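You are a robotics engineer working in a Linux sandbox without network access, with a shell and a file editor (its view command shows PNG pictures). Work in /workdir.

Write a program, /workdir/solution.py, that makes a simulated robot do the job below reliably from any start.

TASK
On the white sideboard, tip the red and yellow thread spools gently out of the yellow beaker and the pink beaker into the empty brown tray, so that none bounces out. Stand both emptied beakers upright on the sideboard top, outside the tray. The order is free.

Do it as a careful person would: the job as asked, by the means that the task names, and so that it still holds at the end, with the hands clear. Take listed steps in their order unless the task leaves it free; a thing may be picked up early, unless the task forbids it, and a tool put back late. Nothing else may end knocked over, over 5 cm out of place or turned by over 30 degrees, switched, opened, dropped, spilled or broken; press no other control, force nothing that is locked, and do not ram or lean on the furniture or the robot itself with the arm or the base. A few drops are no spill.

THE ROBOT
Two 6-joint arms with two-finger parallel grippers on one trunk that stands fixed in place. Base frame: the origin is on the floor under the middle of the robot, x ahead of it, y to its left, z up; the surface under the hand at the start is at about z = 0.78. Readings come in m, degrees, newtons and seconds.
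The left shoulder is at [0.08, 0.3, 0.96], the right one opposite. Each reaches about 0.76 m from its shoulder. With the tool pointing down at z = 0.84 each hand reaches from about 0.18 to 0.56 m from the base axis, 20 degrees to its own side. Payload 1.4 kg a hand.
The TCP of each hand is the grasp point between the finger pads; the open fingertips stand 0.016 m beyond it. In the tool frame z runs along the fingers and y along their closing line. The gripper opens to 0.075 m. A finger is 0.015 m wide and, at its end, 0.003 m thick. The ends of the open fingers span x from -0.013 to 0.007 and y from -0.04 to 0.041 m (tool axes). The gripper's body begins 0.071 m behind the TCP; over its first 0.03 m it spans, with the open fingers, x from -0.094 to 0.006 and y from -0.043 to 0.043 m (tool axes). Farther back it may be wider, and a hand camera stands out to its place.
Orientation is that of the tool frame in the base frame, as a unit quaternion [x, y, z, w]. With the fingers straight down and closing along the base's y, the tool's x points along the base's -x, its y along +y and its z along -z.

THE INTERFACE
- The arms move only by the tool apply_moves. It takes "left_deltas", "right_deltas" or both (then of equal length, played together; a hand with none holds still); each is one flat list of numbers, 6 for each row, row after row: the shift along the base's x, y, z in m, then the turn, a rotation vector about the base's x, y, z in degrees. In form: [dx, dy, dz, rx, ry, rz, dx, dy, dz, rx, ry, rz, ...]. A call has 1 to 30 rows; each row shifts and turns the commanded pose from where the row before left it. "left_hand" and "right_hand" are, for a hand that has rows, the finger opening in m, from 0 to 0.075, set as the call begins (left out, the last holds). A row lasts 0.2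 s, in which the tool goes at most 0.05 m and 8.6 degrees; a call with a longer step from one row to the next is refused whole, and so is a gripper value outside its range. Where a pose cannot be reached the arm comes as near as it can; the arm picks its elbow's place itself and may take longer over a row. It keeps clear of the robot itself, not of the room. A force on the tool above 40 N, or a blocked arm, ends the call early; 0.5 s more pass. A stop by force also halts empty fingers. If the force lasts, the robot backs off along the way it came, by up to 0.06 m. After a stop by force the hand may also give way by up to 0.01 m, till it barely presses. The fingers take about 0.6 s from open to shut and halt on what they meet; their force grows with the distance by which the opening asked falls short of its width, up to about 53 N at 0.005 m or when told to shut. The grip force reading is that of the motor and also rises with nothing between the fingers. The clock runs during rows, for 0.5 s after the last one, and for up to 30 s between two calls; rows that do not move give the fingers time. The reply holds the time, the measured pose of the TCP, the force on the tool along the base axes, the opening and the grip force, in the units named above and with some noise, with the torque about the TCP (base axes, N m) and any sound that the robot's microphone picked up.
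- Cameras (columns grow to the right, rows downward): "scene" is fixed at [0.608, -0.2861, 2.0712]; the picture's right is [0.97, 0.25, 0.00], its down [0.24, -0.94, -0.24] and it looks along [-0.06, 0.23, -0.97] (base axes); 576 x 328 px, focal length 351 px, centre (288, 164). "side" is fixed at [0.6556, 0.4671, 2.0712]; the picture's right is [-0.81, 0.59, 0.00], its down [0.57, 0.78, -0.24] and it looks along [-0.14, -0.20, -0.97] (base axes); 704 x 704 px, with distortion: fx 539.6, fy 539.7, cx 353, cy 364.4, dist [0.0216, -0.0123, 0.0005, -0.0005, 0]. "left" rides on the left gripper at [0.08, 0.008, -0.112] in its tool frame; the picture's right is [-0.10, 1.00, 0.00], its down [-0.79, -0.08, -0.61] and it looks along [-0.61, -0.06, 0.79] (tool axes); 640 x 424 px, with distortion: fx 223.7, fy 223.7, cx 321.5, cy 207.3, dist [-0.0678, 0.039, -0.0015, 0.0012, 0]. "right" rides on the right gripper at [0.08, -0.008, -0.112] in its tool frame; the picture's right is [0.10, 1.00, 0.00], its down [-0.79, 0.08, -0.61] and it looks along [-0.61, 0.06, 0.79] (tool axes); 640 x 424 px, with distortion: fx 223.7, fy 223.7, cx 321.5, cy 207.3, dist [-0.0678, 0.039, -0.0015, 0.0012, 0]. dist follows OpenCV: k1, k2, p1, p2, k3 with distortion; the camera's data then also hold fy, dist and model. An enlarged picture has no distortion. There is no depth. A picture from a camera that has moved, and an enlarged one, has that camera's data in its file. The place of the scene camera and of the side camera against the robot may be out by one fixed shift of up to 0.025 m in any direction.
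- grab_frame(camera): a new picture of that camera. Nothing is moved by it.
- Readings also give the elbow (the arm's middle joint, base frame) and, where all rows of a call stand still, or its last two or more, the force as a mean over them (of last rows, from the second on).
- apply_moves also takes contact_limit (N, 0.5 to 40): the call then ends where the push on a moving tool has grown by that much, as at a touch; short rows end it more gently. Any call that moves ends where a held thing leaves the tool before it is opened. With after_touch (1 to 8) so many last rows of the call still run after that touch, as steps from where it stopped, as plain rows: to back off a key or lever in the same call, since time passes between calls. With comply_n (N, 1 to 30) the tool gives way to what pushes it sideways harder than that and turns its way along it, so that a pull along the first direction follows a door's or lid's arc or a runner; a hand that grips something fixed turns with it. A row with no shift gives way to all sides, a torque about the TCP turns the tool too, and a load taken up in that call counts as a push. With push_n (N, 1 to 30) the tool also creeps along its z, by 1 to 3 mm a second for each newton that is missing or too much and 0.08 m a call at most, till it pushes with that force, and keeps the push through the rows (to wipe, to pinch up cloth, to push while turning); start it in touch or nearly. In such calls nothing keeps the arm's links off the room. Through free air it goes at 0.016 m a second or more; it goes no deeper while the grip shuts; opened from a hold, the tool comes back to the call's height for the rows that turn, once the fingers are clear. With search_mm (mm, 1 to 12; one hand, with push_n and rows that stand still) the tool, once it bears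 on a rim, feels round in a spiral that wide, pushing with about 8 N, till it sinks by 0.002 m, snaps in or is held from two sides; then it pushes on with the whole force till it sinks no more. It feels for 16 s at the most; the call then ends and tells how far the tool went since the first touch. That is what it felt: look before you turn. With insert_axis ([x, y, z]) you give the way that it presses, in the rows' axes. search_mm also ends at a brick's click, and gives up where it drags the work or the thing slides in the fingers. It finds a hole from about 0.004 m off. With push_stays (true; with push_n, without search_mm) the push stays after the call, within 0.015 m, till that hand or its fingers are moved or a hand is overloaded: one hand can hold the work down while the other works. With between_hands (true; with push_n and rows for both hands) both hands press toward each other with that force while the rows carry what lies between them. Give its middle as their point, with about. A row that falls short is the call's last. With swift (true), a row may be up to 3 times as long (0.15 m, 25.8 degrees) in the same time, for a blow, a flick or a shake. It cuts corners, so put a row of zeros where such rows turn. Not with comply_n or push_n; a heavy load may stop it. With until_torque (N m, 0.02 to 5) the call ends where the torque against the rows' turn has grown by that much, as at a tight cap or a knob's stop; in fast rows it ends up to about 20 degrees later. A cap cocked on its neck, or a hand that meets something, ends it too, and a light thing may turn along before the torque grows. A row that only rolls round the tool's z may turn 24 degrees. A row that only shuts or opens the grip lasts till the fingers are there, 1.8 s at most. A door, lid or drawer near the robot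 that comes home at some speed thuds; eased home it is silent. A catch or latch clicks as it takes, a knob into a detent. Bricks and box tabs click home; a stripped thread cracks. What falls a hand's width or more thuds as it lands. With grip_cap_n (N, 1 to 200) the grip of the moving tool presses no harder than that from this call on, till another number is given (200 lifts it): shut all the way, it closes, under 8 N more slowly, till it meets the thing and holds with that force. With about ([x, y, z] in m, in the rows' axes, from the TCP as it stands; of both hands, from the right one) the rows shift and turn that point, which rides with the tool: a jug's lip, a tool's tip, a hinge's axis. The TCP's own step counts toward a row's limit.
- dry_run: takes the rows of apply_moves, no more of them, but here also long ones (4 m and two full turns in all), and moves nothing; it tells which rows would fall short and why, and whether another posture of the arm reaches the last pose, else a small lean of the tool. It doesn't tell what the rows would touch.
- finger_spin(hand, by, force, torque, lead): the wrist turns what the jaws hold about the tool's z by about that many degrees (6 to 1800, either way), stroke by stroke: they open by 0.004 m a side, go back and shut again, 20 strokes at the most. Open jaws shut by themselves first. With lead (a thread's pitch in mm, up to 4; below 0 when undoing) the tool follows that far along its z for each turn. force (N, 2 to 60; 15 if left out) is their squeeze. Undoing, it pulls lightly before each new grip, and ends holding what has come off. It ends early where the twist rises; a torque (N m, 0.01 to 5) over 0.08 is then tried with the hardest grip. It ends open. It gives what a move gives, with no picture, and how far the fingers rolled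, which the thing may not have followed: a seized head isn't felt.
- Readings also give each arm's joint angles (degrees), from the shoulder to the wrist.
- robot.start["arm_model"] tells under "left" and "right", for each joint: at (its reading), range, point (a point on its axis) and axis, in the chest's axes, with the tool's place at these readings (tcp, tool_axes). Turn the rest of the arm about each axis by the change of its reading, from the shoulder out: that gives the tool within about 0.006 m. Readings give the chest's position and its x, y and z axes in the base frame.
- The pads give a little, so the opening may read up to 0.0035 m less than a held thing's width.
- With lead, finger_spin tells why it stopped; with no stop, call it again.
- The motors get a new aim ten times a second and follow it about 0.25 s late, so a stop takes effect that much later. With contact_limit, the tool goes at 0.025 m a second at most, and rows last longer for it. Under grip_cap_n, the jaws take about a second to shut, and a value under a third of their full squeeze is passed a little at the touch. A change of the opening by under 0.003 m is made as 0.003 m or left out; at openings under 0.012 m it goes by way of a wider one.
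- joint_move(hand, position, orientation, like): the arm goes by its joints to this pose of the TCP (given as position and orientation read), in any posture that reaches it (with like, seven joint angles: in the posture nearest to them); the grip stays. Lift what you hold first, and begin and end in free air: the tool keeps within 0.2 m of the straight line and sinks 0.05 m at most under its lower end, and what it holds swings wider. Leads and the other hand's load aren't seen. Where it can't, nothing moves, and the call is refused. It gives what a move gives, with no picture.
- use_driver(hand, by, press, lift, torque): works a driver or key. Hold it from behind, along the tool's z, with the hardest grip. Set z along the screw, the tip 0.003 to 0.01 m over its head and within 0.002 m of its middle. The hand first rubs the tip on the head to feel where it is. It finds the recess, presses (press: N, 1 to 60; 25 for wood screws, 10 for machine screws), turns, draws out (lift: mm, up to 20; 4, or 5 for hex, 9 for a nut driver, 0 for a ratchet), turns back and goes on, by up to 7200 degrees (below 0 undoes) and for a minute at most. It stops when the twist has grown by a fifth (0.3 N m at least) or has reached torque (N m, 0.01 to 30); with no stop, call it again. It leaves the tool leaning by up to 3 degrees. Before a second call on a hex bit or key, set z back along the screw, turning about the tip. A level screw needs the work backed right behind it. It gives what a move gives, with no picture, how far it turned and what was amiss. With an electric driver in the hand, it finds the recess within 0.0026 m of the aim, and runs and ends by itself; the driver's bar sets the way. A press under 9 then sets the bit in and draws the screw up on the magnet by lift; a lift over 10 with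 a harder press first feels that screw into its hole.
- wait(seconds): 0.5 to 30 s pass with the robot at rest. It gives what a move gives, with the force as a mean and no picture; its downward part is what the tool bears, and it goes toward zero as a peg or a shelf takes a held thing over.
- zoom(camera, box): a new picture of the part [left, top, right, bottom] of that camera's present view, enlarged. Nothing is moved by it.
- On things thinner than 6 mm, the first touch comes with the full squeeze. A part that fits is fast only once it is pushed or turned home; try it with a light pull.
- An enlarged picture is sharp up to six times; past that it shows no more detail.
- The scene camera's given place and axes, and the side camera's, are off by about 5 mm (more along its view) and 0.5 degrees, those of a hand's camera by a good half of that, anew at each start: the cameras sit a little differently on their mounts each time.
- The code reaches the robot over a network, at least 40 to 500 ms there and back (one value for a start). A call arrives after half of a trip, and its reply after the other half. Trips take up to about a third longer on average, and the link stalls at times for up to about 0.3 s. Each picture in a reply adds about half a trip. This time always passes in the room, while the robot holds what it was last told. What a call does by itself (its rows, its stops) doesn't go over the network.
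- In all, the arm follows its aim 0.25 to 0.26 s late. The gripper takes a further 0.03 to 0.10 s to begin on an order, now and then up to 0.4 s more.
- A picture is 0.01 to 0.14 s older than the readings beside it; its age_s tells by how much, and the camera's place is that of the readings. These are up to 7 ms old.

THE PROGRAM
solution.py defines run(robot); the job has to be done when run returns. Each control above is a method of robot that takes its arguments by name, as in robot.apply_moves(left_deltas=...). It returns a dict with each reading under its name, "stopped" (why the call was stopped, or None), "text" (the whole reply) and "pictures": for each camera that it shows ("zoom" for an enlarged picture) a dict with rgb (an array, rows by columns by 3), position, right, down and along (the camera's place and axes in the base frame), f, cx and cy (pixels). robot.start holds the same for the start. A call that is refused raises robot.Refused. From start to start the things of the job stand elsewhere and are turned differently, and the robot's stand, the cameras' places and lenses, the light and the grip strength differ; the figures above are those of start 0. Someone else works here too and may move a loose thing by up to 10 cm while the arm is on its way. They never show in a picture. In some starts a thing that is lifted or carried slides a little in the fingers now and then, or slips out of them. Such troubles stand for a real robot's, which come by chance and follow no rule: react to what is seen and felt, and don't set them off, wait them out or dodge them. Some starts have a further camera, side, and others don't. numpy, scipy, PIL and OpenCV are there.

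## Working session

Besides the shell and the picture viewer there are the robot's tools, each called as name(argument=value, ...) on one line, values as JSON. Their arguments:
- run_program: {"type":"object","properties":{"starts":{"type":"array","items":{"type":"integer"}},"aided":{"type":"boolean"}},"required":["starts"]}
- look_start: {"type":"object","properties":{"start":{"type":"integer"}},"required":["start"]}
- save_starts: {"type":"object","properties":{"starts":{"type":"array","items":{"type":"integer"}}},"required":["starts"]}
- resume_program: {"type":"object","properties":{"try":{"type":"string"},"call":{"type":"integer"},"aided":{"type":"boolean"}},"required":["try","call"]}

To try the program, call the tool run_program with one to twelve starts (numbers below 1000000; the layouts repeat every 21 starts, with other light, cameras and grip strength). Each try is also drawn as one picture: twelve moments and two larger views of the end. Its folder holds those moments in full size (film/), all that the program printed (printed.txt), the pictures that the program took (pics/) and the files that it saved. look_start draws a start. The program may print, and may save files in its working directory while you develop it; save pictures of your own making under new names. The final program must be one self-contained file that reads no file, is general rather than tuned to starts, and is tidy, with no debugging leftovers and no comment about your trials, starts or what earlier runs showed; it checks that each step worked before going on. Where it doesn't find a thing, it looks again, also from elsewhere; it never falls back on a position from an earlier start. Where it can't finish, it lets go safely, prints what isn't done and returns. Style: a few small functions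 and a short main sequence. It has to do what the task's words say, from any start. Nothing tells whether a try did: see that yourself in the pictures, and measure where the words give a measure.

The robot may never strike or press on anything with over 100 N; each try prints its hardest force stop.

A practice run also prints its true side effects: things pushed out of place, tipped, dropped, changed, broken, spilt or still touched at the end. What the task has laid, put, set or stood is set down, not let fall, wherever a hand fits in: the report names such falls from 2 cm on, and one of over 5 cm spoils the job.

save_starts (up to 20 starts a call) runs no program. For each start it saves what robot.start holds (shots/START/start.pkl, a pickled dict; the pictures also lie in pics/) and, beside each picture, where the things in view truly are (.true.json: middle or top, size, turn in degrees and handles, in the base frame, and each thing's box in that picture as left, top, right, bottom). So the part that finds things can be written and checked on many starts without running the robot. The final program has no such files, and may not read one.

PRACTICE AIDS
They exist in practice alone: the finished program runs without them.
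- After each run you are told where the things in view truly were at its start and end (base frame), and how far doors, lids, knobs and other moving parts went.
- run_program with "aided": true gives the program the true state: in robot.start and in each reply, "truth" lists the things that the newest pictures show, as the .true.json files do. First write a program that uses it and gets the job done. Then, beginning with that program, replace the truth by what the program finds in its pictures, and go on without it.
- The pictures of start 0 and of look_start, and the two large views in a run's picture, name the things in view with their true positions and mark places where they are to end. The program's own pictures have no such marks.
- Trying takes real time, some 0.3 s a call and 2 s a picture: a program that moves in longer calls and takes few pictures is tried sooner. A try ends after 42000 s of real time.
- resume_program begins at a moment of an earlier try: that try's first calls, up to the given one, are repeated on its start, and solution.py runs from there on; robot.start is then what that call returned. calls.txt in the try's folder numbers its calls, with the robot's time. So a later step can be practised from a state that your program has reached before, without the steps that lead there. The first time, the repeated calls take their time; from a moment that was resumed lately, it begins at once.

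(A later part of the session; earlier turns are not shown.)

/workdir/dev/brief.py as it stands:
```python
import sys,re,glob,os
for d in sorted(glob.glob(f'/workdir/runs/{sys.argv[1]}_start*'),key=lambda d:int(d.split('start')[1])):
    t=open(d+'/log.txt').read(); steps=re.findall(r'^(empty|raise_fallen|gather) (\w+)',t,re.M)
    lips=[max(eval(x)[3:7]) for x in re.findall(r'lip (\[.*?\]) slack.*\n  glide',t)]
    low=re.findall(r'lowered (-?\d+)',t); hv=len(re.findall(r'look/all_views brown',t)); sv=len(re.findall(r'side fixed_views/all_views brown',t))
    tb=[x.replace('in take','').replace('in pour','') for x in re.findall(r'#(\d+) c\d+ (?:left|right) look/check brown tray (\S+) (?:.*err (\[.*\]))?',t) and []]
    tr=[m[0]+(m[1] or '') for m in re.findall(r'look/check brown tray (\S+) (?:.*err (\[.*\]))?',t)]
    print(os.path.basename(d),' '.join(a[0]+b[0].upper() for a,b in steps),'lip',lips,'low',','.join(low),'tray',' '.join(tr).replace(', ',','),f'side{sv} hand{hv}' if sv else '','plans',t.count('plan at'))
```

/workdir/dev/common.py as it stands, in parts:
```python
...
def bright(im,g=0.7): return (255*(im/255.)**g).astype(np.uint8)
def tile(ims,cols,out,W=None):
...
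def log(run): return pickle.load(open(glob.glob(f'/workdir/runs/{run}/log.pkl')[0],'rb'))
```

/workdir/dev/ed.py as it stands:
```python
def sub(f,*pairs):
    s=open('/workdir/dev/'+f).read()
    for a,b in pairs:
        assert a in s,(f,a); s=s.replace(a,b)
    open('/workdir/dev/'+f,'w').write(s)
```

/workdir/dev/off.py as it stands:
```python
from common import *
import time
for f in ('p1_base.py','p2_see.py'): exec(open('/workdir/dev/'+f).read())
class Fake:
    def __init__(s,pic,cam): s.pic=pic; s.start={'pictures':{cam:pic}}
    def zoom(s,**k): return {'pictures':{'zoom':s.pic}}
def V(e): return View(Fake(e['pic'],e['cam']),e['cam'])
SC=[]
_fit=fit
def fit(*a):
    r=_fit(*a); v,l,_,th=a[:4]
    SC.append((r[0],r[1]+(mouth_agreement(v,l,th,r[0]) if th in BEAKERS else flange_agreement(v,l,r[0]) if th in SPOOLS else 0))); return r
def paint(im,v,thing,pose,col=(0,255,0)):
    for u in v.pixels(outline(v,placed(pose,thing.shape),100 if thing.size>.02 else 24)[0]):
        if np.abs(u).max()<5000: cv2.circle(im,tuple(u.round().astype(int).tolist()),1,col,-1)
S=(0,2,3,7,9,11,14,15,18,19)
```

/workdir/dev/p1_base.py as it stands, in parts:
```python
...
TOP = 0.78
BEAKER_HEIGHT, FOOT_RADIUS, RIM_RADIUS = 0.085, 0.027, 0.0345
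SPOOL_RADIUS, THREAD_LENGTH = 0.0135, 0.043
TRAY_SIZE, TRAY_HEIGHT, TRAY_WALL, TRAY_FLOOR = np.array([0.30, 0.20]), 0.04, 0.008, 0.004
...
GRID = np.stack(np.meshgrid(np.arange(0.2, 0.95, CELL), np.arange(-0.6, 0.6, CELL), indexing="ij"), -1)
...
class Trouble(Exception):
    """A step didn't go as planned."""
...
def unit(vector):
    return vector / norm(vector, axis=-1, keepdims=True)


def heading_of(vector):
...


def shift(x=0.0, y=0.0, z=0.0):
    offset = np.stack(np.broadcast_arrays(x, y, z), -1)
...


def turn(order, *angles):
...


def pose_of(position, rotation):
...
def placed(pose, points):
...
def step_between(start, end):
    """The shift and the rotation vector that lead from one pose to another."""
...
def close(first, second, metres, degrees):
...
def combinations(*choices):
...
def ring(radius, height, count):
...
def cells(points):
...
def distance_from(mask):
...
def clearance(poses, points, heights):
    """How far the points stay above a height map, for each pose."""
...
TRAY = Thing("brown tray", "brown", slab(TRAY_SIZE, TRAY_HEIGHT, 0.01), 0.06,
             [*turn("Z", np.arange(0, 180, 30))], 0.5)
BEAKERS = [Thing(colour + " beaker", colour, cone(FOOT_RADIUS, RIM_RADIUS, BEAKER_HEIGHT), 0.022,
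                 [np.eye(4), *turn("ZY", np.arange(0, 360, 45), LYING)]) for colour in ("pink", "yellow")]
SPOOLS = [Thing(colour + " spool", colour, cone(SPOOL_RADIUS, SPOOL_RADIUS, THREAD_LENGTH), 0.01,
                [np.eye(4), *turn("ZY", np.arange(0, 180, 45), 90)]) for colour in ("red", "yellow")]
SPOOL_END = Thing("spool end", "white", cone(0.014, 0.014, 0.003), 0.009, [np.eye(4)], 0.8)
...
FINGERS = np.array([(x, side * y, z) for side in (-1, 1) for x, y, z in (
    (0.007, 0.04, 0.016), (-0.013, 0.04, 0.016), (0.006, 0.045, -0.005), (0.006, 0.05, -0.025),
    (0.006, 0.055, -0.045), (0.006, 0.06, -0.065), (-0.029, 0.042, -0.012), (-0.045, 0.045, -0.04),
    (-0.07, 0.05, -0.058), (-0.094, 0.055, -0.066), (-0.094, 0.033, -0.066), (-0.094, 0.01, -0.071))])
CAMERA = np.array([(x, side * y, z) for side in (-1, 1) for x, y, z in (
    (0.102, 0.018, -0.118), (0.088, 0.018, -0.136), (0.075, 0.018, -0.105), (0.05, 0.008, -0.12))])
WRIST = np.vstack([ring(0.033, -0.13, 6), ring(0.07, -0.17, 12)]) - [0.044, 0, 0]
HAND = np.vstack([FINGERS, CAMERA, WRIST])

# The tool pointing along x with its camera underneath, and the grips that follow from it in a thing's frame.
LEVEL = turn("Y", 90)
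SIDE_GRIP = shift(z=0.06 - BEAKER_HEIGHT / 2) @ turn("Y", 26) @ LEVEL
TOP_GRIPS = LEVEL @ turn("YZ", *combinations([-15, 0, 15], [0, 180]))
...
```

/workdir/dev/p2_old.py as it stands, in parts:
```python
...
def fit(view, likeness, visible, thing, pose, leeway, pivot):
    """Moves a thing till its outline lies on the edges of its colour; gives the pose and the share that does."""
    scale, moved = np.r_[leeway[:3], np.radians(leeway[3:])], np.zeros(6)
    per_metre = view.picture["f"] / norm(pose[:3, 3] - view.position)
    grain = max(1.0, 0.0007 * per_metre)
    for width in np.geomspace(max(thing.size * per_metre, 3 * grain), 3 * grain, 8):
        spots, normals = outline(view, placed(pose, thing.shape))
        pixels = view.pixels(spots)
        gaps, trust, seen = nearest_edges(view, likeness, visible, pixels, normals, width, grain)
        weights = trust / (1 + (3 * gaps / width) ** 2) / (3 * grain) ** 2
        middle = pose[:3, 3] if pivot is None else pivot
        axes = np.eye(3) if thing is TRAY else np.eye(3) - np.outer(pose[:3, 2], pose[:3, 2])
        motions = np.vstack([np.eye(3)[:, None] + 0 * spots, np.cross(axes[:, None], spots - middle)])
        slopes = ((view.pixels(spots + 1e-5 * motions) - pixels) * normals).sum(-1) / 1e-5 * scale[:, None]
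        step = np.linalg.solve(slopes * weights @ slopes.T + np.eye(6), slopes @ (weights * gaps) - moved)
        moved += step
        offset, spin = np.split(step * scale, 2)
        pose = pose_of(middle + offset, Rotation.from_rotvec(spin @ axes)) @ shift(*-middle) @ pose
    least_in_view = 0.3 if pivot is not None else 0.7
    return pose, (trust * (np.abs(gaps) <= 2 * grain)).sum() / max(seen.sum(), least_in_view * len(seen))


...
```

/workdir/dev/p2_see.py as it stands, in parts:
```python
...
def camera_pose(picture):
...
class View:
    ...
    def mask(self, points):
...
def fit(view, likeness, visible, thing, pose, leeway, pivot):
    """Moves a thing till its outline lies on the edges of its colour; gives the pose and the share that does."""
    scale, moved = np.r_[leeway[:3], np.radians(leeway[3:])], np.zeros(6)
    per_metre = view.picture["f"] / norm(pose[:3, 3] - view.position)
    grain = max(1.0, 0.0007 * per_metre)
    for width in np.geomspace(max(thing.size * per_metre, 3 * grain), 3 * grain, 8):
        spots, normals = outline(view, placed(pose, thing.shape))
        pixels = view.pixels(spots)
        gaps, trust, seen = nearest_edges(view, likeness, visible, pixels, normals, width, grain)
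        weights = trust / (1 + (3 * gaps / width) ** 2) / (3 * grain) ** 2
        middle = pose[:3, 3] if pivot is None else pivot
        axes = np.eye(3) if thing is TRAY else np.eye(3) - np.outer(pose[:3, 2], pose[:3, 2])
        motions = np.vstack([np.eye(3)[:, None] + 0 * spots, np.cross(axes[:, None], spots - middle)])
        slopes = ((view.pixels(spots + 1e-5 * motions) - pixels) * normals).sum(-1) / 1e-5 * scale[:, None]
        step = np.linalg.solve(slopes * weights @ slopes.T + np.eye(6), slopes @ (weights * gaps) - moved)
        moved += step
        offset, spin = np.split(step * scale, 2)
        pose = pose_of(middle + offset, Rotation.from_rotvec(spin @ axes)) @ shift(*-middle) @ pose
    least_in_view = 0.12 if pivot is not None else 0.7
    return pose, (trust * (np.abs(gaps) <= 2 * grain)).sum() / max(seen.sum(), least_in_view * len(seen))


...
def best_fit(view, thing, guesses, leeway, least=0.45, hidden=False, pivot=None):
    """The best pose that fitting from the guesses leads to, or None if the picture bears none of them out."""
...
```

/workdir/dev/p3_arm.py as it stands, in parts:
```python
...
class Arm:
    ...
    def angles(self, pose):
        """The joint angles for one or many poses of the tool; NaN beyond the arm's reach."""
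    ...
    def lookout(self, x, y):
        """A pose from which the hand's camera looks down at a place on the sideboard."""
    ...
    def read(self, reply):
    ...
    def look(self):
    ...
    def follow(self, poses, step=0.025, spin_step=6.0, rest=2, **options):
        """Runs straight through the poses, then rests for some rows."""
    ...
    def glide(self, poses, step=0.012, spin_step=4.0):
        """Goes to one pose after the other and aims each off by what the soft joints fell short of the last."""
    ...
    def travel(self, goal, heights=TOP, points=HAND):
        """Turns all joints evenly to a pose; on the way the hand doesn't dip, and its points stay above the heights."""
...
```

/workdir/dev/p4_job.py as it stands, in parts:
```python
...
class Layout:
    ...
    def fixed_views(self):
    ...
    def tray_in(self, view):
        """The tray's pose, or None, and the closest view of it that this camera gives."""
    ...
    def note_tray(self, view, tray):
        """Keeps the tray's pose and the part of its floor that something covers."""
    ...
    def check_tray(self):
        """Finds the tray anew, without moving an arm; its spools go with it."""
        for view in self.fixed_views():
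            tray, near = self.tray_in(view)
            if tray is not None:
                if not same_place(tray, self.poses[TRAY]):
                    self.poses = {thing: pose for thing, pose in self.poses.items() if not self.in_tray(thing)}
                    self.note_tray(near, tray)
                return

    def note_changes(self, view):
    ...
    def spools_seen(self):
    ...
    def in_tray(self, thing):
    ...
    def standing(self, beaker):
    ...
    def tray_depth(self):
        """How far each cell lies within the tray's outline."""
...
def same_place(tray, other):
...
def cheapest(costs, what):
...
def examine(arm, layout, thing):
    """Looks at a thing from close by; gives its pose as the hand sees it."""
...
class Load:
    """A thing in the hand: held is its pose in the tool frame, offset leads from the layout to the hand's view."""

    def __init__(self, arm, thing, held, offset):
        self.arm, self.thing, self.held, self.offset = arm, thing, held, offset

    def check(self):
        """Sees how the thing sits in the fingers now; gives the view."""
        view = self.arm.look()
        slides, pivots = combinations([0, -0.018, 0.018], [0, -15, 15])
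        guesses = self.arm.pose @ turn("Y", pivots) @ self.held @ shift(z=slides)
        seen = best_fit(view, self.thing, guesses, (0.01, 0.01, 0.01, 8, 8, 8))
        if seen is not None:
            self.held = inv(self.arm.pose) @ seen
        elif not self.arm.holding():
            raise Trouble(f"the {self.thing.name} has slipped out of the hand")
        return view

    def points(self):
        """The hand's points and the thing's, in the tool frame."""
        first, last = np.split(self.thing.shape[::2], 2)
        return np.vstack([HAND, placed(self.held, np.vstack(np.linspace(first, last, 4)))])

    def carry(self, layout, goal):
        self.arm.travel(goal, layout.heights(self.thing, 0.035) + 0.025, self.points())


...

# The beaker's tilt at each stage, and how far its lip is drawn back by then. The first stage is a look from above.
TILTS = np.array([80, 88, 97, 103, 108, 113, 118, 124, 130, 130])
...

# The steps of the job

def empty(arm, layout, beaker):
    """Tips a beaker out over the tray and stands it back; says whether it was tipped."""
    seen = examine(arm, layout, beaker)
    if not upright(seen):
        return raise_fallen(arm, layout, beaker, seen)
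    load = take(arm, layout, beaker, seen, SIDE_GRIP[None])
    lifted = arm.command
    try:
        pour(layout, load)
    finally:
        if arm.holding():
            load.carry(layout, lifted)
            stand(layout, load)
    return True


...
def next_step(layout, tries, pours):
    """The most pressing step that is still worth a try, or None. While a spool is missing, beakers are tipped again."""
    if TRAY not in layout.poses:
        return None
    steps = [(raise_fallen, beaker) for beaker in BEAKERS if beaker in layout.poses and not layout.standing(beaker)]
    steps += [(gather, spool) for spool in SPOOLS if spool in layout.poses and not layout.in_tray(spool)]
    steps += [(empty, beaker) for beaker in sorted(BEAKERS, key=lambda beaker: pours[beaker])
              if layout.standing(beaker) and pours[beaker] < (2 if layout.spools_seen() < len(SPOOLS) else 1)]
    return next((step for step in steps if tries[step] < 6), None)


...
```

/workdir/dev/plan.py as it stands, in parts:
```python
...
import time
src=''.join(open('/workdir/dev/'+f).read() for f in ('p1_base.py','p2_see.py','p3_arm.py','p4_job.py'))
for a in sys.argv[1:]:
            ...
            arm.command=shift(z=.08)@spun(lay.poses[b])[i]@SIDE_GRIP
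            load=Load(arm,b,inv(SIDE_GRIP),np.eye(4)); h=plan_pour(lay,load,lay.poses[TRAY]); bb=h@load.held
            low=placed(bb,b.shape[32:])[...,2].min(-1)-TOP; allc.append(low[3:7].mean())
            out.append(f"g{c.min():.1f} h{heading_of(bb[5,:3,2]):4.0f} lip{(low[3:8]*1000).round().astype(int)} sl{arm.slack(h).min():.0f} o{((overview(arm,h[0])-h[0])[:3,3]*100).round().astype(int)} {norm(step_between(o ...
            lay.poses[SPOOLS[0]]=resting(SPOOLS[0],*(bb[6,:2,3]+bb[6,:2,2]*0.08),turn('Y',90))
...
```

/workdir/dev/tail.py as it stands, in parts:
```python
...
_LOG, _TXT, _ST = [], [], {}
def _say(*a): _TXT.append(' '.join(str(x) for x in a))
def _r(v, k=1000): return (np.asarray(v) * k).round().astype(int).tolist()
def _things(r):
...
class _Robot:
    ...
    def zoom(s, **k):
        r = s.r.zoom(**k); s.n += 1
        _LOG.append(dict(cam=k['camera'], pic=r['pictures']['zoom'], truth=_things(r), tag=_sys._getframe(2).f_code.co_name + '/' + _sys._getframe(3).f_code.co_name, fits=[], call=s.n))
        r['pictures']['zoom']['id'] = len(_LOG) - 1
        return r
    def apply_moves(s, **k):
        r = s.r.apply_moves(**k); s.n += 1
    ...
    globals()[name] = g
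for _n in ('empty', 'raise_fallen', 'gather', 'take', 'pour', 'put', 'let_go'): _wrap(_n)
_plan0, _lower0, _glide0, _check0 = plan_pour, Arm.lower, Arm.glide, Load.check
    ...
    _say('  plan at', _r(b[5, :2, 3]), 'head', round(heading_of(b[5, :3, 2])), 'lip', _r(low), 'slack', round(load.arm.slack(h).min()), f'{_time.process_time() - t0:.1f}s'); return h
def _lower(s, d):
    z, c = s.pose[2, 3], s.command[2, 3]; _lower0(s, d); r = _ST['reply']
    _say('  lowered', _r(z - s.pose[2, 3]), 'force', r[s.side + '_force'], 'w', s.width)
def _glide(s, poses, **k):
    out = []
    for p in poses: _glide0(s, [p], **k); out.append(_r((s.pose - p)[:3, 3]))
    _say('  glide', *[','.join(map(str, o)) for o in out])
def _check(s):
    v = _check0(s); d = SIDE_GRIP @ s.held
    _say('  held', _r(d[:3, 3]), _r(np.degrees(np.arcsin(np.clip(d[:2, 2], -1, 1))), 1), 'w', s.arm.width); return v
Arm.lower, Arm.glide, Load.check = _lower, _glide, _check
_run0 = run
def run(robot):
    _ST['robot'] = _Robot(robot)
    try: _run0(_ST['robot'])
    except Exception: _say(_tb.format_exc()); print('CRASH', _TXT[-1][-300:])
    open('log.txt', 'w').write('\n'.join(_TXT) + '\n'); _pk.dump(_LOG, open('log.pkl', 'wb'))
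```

```bash
cd /workdir/dev && python3 - <<'E'
from ed import *
s=open('p4_job.py').read()
a=s.index("# The beaker's tilt at each stage"); b=s.index("# The steps of the job")
new='''# The beaker's tilt at each stage of a pour, and how likely the spool is to slide out there.
TILTS = np.array([80, 88, 97, 104, 110, 116, 122, 128, 134, 141])
EXITS = np.array([0, 0, 0.05, 0.1, 0.2, 0.3, 0.2, 0.08, 0.05, 0.02])


def lane_costs(layout, beaker, lips, headings):
    """How short of bare tray floor a spool would be that leaves the lip at each place in each direction."""
    depth, heights = layout.tray_depth(), layout.heights(beaker)
    gaps = distance_from((heights > TOP + 0.01) & (depth > TRAY_WALL))
    ways = turn("Z", headings)[:, :2, 0]
    lane = cells(lips[:, None, None] + ways[:, None] * np.array([0, 0.02, 0.04, 0.06])[:, None])
    return np.maximum(0.035 - gaps[lane].min(-1), 0) + np.maximum(0.045 - depth[lane].min(-1), 0)


def plan_pour(layout, load, near):
    """The hand's poses for the stages that it reaches, tipping where the lip comes lowest over bare floor."""
    arm = load.arm
    headings, rolls = combinations(np.arange(0, 360, 10), np.arange(-40, 41, 10))
    about_lip = (turn("Z", headings)[:, None] @ turn("Y", TILTS) @ shift(-RIM_RADIUS, 0, -BEAKER_HEIGHT / 2)
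                 @ turn("Z", rolls)[:, None] @ inv(load.held))
    lips = GRID[::3, ::3][layout.tray_depth()[::3, ::3] > 0.03]
    slack = arm.slack(load.tray_offset @ shift(*lips.T, TOP + 0.05)[:, None] @ about_lip[:, 6])
    costs = np.where(slack > 0, 1.5 * lane_costs(layout, load.thing, lips, headings) + 1e-4 * np.abs(rolls), np.inf)
    place, way = np.unravel_index(np.argsort(costs, axis=None)[:4000], costs.shape)
    hands = shift(*lips[place].T, TOP)[:, None] @ about_lip[way]
    heights = np.maximum(layout.heights(load.thing, 0.012), (TOP + TRAY_HEIGHT) * (layout.tray_depth() < 0))
    lifts = 0.01 - np.minimum(clearance(hands, load.points(), heights),
                              clearance(hands, HAND, np.maximum(heights, TOP + TRAY_FLOOR + 2 * SPOOL_RADIUS)))
    lifts[:, 0] = 0.028 - clearance(hands[:, 0], load.points(), layout.heights(load.thing, 0.035).clip(TOP + TRAY_HEIGHT))
    lifts[:, 1] = np.maximum(lifts[:, 1], (lifts[:, 0] + lifts[:, 2]) / 2)
    hands = load.tray_offset @ shift(z=lifts) @ hands
    slack = np.minimum.accumulate(arm.slack(hands), axis=1)
    journey = np.nan_to_num(np.abs(arm.angles(hands[:, 0]) - arm.angles(near)).max(-1))
    costs = (costs[place, way] + np.where(slack > 1, lifts, 0.25) @ EXITS
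             + 0.001 * np.maximum(8 - slack[:, 7], 0) + 1.5e-4 * journey)
    best = cheapest(np.where(slack[:, 7] > 1, costs, np.inf), f"tip the {load.thing.name} over the tray")
    return hands[best][slack[best] > 1]


def overview(arm, hand):
    """A pose within reach, well above the start of a pour."""
    pulls, tilts = combinations([0, 0.03, 0.06], [0, 15, 30])
    poses = shift(*np.outer(unit(arm.base - hand[:3, 3])[:2], pulls), 0.08) @ hand @ turn("Y", -tilts)
    return poses[np.argmax(arm.slack(poses) > 2)]


def sight_tray(arm, layout, beaker):
    """Looks at the tray with the empty hand, from above the place of the pour.

    Gives the pour's first pose, and the offset that leads from the layout to the hand's view in that posture.
    """
    load, expected = Load(arm, beaker, inv(SIDE_GRIP), np.eye(4)), layout.poses[TRAY]
    start = plan_pour(layout, load, arm.lookout(*layout.poses[beaker][:2, 3]))[0]
    for _ in range(3):
        arm.travel(overview(arm, start), TOP + 0.12)
        view = arm.look()
        hidden = np.any([view.mask(placed(arm.pose, part)) for part in GRIPPER_PARTS], axis=0)
        seen = best_fit(view, TRAY, [expected], (0.02, 0.02, 0.01, 3, 3, 3), 0.6, hidden, arm.pose[:3, 3])
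        if seen is None or not close(seen, expected, 0.065, 12):
            raise Trouble("the tray is no longer where it was")
        load.tray_offset = seen @ inv(expected)
        last, start = start, plan_pour(layout, load, start)[0]
        if close(start, last, 0.06, 25):
            break
    return start, load.tray_offset


def pour(layout, load, start):
    """Tips the beaker slowly, with its lip low over the tray's floor, and rights it again."""
    arm = load.arm
    hands = plan_pour(layout, load, start)
    for _ in range(3):
        load.carry(layout, hands[0])
        load.check()
        hands = plan_pour(layout, load, arm.command)
        if close(hands[0], arm.command, 0.05, 25):
            break
    if layout.check_tray():
        raise Trouble("the tray has been moved")
    arm.glide(hands[:3])
    for stage in range(3, len(hands)):
        arm.glide([hands[stage]], step=0.006, spin_step=1.0)
        if arm.pose[2, 3] > hands[stage][2, 3] + 0.007:
            hands[stage:] = shift(z=0.02) @ hands[stage:]
    arm.follow([*shift(z=0.03) @ hands[:1:-2], hands[0]], step=0.012, spin_step=4.0)


'''
open('p4_job.py','w').write(s[:a]+new+s[b:])
sub('p4_job.py',('''    """A thing in the hand: held is its pose in the tool frame, offset leads from the layout to the hand's view."""
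''','''    """A thing in the hand, at the pose held in the tool frame.

    The offsets lead from the layout to the hand's view: one where the thing was taken, one over the tray.
    """
'''),("""        self.arm, self.thing, self.held, self.offset = arm, thing, held, offset
""","""        self.arm, self.thing, self.held, self.offset, self.tray_offset = arm, thing, held, offset, np.eye(4)
"""),('''        """Sees how the thing sits in the fingers now; gives the view."""
        view = self.arm.look()
''','''        """Sees how the thing sits in the fingers now."""
        view = self.arm.look()
'''),("""has slipped out of the hand")
        return view
""","""has slipped out of the hand")
"""),
('''        """Finds the tray anew, without moving an arm; its spools go with it."""
        for view in self.fixed_views():
            tray, near = self.tray_in(view)
            if tray is not None:
                if not same_place(tray, self.poses[TRAY]):
                    self.poses = {thing: pose for thing, pose in self.poses.items() if not self.in_tray(thing)}
                    self.note_tray(near, tray)
                return
''','''        """Finds the tray anew, without moving an arm, and says whether it has been moved."""
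        view = next(self.fixed_views())
        tray, near = self.tray_in(view)
        moved = tray is not None and not same_place(tray, self.poses[TRAY])
        if moved:
            self.poses = {thing: pose for thing, pose in self.poses.items() if not self.in_tray(thing)}
            self.note_tray(near, tray)
        return moved
'''),
('''    """Tips a beaker out over the tray and stands it back; says whether it was tipped."""
    seen = examine(arm, layout, beaker)
''','''    """Tips a beaker out over the tray and stands it back; says whether it was tipped."""
    start, tray_offset = sight_tray(arm, layout, beaker)
    seen = examine(arm, layout, beaker)
'''),("""    lifted = arm.command
    try:
        pour(layout, load)
""","""    lifted, load.tray_offset = arm.command, tray_offset
    try:
        pour(layout, load, start)
"""),
("""    steps += [(empty, beaker) for beaker in sorted(BEAKERS, key=lambda beaker: pours[beaker])
              if layout.standing(beaker) and pours[beaker] < (2 if layout.spools_seen() < len(SPOOLS) else 1)]
""","""    turns = {beaker: pours[beaker] + 1.5 * (spool in layout.poses) for beaker, spool in zip(BEAKERS, SPOOLS)}
    steps += [(empty, beaker) for beaker in sorted(turns, key=turns.get)
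              if layout.standing(beaker) and pours[beaker] < (3 if layout.spools_seen() < len(SPOOLS) else 1)]
"""))
sub('p1_base.py',('for colour in ("red", "yellow")]','for colour in ("yellow", "red")]'),
("""HAND = np.vstack([FINGERS, CAMERA, WRIST])
""","""HAND = np.vstack([FINGERS, CAMERA, WRIST])
# What hides the view of the hand's camera: each finger with its inner face, and the gripper's body.
GRIPPER_PARTS = [*(np.vstack([finger, finger * [1, 0.6, 1]]) for finger in np.split(FINGERS, 2)),
                 np.array(combinations([0.012, -0.094], [-0.065, 0.065], [-0.055, -0.11])).T]
"""))
sub('p2_see.py',("least_in_view = 0.12 if","least_in_view = 0.3 if"))
s=open('plan.py').read()
s=s.replace("plan_pour(lay,load,lay.poses[TRAY])","plan_pour(lay,load,arm.lookout(*lay.poses[b][:2,3]))").replace("low[3:7].mean()","low[4:7].mean()").replace("low[3:8]","low[3:]")
s=s.replace(" o{((overview(arm,h[0])-h[0])[:3,3]*100).round().astype(int)} {norm(step_between(overview(arm,h[0]),h[0])[1]):.0f}"," ln{lane_costs(lay,b,placed(bb[5],np.array([[0,0,.0425]]))[:,:2]-bb[5,:2,2]*0.017,heading_of(bb[5:6,:3,2]))[0,0]*1000:.0f}")
s=s.replace("g{c.min():.1f} ","")
open('plan.py','w').write(s)
E
time python3 plan.py; python3 - <<'E'
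import sys; sys.path.insert(0,'/workdir/dev')
from off import *
L=log('008_start0'); e=L[2]; v=V(e); im=bright(e['pic']['rgb']).copy()
st=start(0); mount=inv(pose_of(st['left_position'],Rotation.from_quat(st['left_orientation'])))@camera_pose(st['pictures']['left'])
pose=camera_pose(e['pic'])@inv(mount); h=np.any([v.mask(placed(pose,p)) for p in GRIPPER_PARTS],0)
im[h]=im[h]//2+np.uint8([100,0,0]); tile([im],1,'/workdir/dev/t.png')
E
```

```text
0 | h-120 lip[31 24 32 43 54 65 77] sl5 ln0 | h -70 lip[32 31 41 52 63 74 86] sl9 ln4
1 | h  70 lip[31 26 32 43 54 65 77] sl11 ln0 | h 140 lip[38 36 41 52 63 74 86] sl11 ln13
2 | h  50 lip[40 50 59 69 78 86] sl4 ln0 | h 110 lip[39 43 53 62 72 81 91] sl4 ln8
3 | h  60 lip[22 31 41 52 63 74 86] sl9 ln0 | h -70 lip[32 31 41 52 63 74 86] sl2 ln0
4 | h-140 lip[23 22 32 43 54 65 82] sl11 ln0 | h -80 lip[36 36 41 52 62 73 86] sl5 ln4
5 | h-140 lip[31 31 41 52 63 74 86] sl7 ln0 | h -80 lip[22 22 32 43 54 65 82] sl6 ln0
6 | h  50 lip[40 50 59 69 78 86] sl1 ln5 | h -90 lip[31 31 50 52 62 72] sl1 ln0
7 | h  50 lip[43 41 50 60 70 79 89] sl9 ln0 | h -80 lip[30 31 41 52 62 72 83] sl4 ln6
8 | h  50 lip[34 41 50 60 70 79 89] sl3 ln0 | h -80 lip[31 31 41 52 63 74 86] sl8 ln7
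9 | h  50 lip[43 41 50 60 70 79 89] sl5 ln1 | h -70 lip[34 41 50 60 70 79 89] sl2 ln0
10 | h-130 lip[31 26 32 43 54 65 82] sl10 ln0 | h -80 lip[32 31 41 52 63 74 86] sl7 ln4
11 | h  70 lip[31 31 41 52 63 74 86] sl10 ln0 | h 130 lip[41 38 35 45 56 67 82] sl12 ln5
12 | h  80 lip[22 31 41 52 63 74 86] sl9 ln0 | h -80 lip[32 31 41 52 63 74 86] sl12 ln1
13 | h-130 lip[31 26 32 43 54 65 82] sl11 ln0 | h -80 lip[32 31 41 52 63 74 86] sl2 ln7
14 | h  80 lip[32 29 32 43 54 65 82] sl4 ln0 | h -80 lip[31 31 41 52 63 74 86] sl11 ln2
15 | h  50 lip[40 50 59 69 78 86] sl4 ln0 | h -70 lip[34 41 50 60 70 79 89] sl10 ln8
16 | h  40 lip[48 50 59 69 78 86 95] sl4 ln0 | h -80 lip[29 31 41 52 62 72 83] sl11 ln0
17 | h  70 lip[38 36 41 52 62 72] sl4 ln1 | h -70 lip[34 41 50 60 70 79] sl5 ln6
18 | h  80 lip[31 29 32 43 54 65 82] sl8 ln0 | h -80 lip[31 31 41 52 63 74 86] sl11 ln1
19 | h  50 lip[43 50 59 69 79 88 98] sl9 ln0 | h 130 lip[38 36 35 45 56 67 82] sl11 ln3
20 | h-150 lip[22 31 41 52 63 74 86] sl10 ln0 | h -80 lip[31 26 32 43 54 65 82] sl9 ln1
mean lip 0.0436 max 0.0594
real	0m28.475s
user	0m23.740s
sys	0m4.787s
```

View /workdir/dev/t.png

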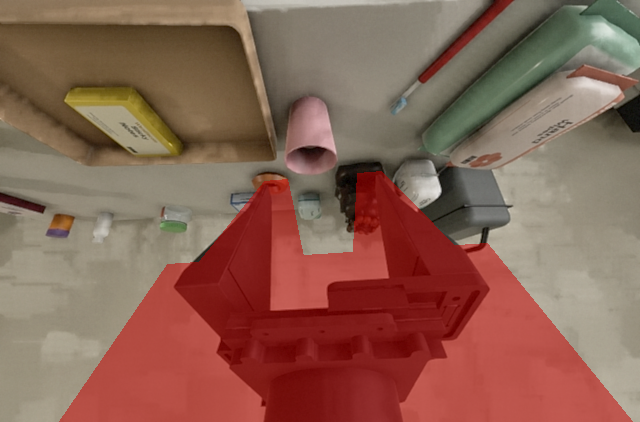

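```bash
cd /workdir/dev && python3 - <<'E'
from ed import *
sub('p1_base.py',("""GRIPPER_PARTS = [*(np.vstack([finger, finger * [1, 0.6, 1]]) for finger in np.split(FINGERS, 2)),
                 np.array(combinations([0.012, -0.094], [-0.065, 0.065], [-0.055, -0.11])).T]
""","""GRIPPER_PARTS = [*(np.vstack([finger, finger * [1, 0, 1] + finger[0] * [0, 0.8, 0]]) for finger in np.split(FINGERS, 2)),
                 np.array(combinations([0.006, -0.094], [-0.04, 0.04], [-0.063, -0.1])).T]
"""))
sub('p1_base.py',("(-0.094, 0.033, -0.066), (-0.094, 0.01, -0.071))])","(-0.094, 0.033, -0.066))])"),
("WRIST = np.vstack([ring(0.033, -0.13, 6), ring(0.07, -0.17, 12)]) - [0.044, 0, 0]","WRIST = np.vstack([ring(0.05, -0.071, 8), ring(0.033, -0.13, 6), ring(0.07, -0.17, 12)]) - [0.044, 0, 0]"))
s=open('tail.py').read()
a=s.index("def plan_pour("); b=s.index("def _lower(")
s=s[:a]+'''def plan_pour(layout, load, near):
    h = _plan0(layout, load, near); b = inv(load.tray_offset) @ h @ load.held
    low = placed(b, load.thing.shape[32:])[..., 2].min(-1) - TOP; _ST['plan'] = (h, inv(layout.poses[TRAY]) @ b)
    _say('  plan at', _r(b[5, :2, 3]), 'head', round(heading_of(b[5, :3, 2])), 'lip', _r(low[3:]), 'slack', round(load.arm.slack(h).min())); return h
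'''+s[b:]
a=s.index("def _glide("); b=s.index("def _check(")
s=s[:a]+'''def _glide(s, poses, **k):
    out = []
    for p in poses:
        _glide0(s, [p], **k); out.append(','.join(map(str, _r((s.pose - p)[:3, 3]))))
        th = _things(_ST['reply'])
        if k and th:
            h, rel = _ST['plan']; i = np.abs(h[:, :3, :3] - p[:3, :3]).sum((1, 2)).argmin()
            b = min([t for t in th if 'beaker' in t['name']], key=lambda t: norm(p[:3, 3] - t['centre'])); tr = [t for t in th if 'tray' in t['name']]
            sp = sorted([t for t in th if 'spool' in t['name']], key=lambda t: norm(np.subtract(b['centre'], t['centre'])))
            if tr: want = min([(shift(*tr[0]['centre']) @ turn('Z', tr[0]['yaw'] + a) @ rel[i])[:3, 3] for a in (0, 180)], key=lambda w: norm(w - b['centre']))
            return _say('  tip', TILTS[i], 'true', b['tilt'], 'lag', out[0], 'off', _r(b['centre'] - want) if tr else '', 'spool', (_r(norm(np.subtract(b['centre'], sp[0]['centre']))), sp[0]['tilt']) if sp else '', 'f', _ST['reply'][s.side + '_force'])
    _say('  glide', *out)
'''+s[b:]
s=s.replace("for _n in ('empty',","for _n in ('empty', 'sight_tray',")
a=s.index("        now = {"); b=s.index("        return r\n_fit0")
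s=s[:a]+'''        hands = [r[x + '_position'] for x in ('left', 'right')]; th = [t for t in _things(r) or [] if 'centre' in t and 'spool' not in t['name']]
        now = {(t['name'], t['centre'][1] > 0.03 and 'beaker' in t['name']): t['centre'] for t in th}
        for key, c in now.items():
            free = 'beaker' not in key[0] or min(norm(np.subtract(c, p)) for p in hands) > 0.05
            if free and key in _ST.setdefault('seen', {}) and norm(np.subtract(c, _ST['seen'][key])) > 0.0025: _say('  MOVED call', s.n, key[0], _r(np.subtract(c, _ST['seen'][key])))
            if free: _ST['seen'][key] = c
            else: _ST['seen'] = {k: v for k, v in _ST.get('seen', {}).items() if 'beaker' not in k[0]}
'''+s[b:]
s=s.replace("'w', s.arm.width); return v","'w', s.arm.width)").replace("v = _check0(s)","_check0(s)")
open('tail.py','w').write(s)
open('brief.py','w').write('''import sys,re,glob,os
for d in sorted(glob.glob(f'/workdir/runs/{sys.argv[1]}_start*'),key=lambda d:int(d.split('start')[1])):
    t=open(d+'/log.txt').read(); steps=re.findall(r'^(empty|raise_fallen|gather) (\\w+)',t,re.M)
    low=re.findall(r'lowered (-?\\d+)',t); hv=len(re.findall(r'look/all_views brown',t))
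    tr=[m[0] for m in re.findall(r'look/sight_tray brown tray (\\S+) (?:.*err (\\[.*\\]))?',t)]
    ps=[]
    for p in re.split(r'^pour c',t,flags=re.M)[1:]:
        p=re.split(r'^(?:put|empty|let_go)',p,flags=re.M)[0]; lips=re.findall(r'lip (\\[.*?\\])',p)
        tips=re.findall(r'tip (\\d+) true (\\d+) lag \\S+,(-?\\d+) off (\\[.*\\])? spool (?:\\((\\d+), (\\d+)\\))?',p)
        if not tips: ps.append(f'lip{eval(lips[-1])[2]}' if lips else '-'); continue
        k=next((i for i,x in enumerate(tips) if not x[4] or int(x[4])>48),None); j=-1 if k is None else k
        ps.append(f"{'STUCK' if k is None else 'out'}{tips[j][1]}@{eval(lips[-1])[j]} off{tips[2][3].replace(' ','')} lag{max(int(x[2]) for x in tips)}")
    ck=re.findall(r'fixed_views/check_tray brown tray (\\S+)',t)
    print(os.path.basename(d)[9:],' '.join(a[0]+b[0].upper() for a,b in steps),'|',' ; '.join(ps),'| low',','.join(low),'tray',','.join(tr),'ck',min(ck,default=''),f'hand{hv}' if hv else '')
    for l in t.splitlines():
        if re.search('MOVED|Traceback|Error|left the tool',l) and 'sticky' not in l or re.search('TROUBLE in (empty|raise|gather)',l): print('    ',l.strip()[:110])
''')
import sys
from off import *
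L=log('008_start0'); e=L[2]; v=V(e); im=bright(e['pic']['rgb']).copy()
st=start(0); mount=inv(pose_of(st['left_position'],Rotation.from_quat(st['left_orientation'])))@camera_pose(st['pictures']['left'])
pose=camera_pose(e['pic'])@inv(mount); h=np.any([v.mask(placed(pose,p)) for p in GRIPPER_PARTS],0)
im[h]=im[h]//2+np.uint8([100,0,0]); tile([im],1,'/workdir/dev/t.png',W=480)
E
sh build.sh; python3 plan.py -q
```

```text
935 clean.py
clean.py: 166
clean.py: 791
mean lip 0.0436 max 0.0594
```

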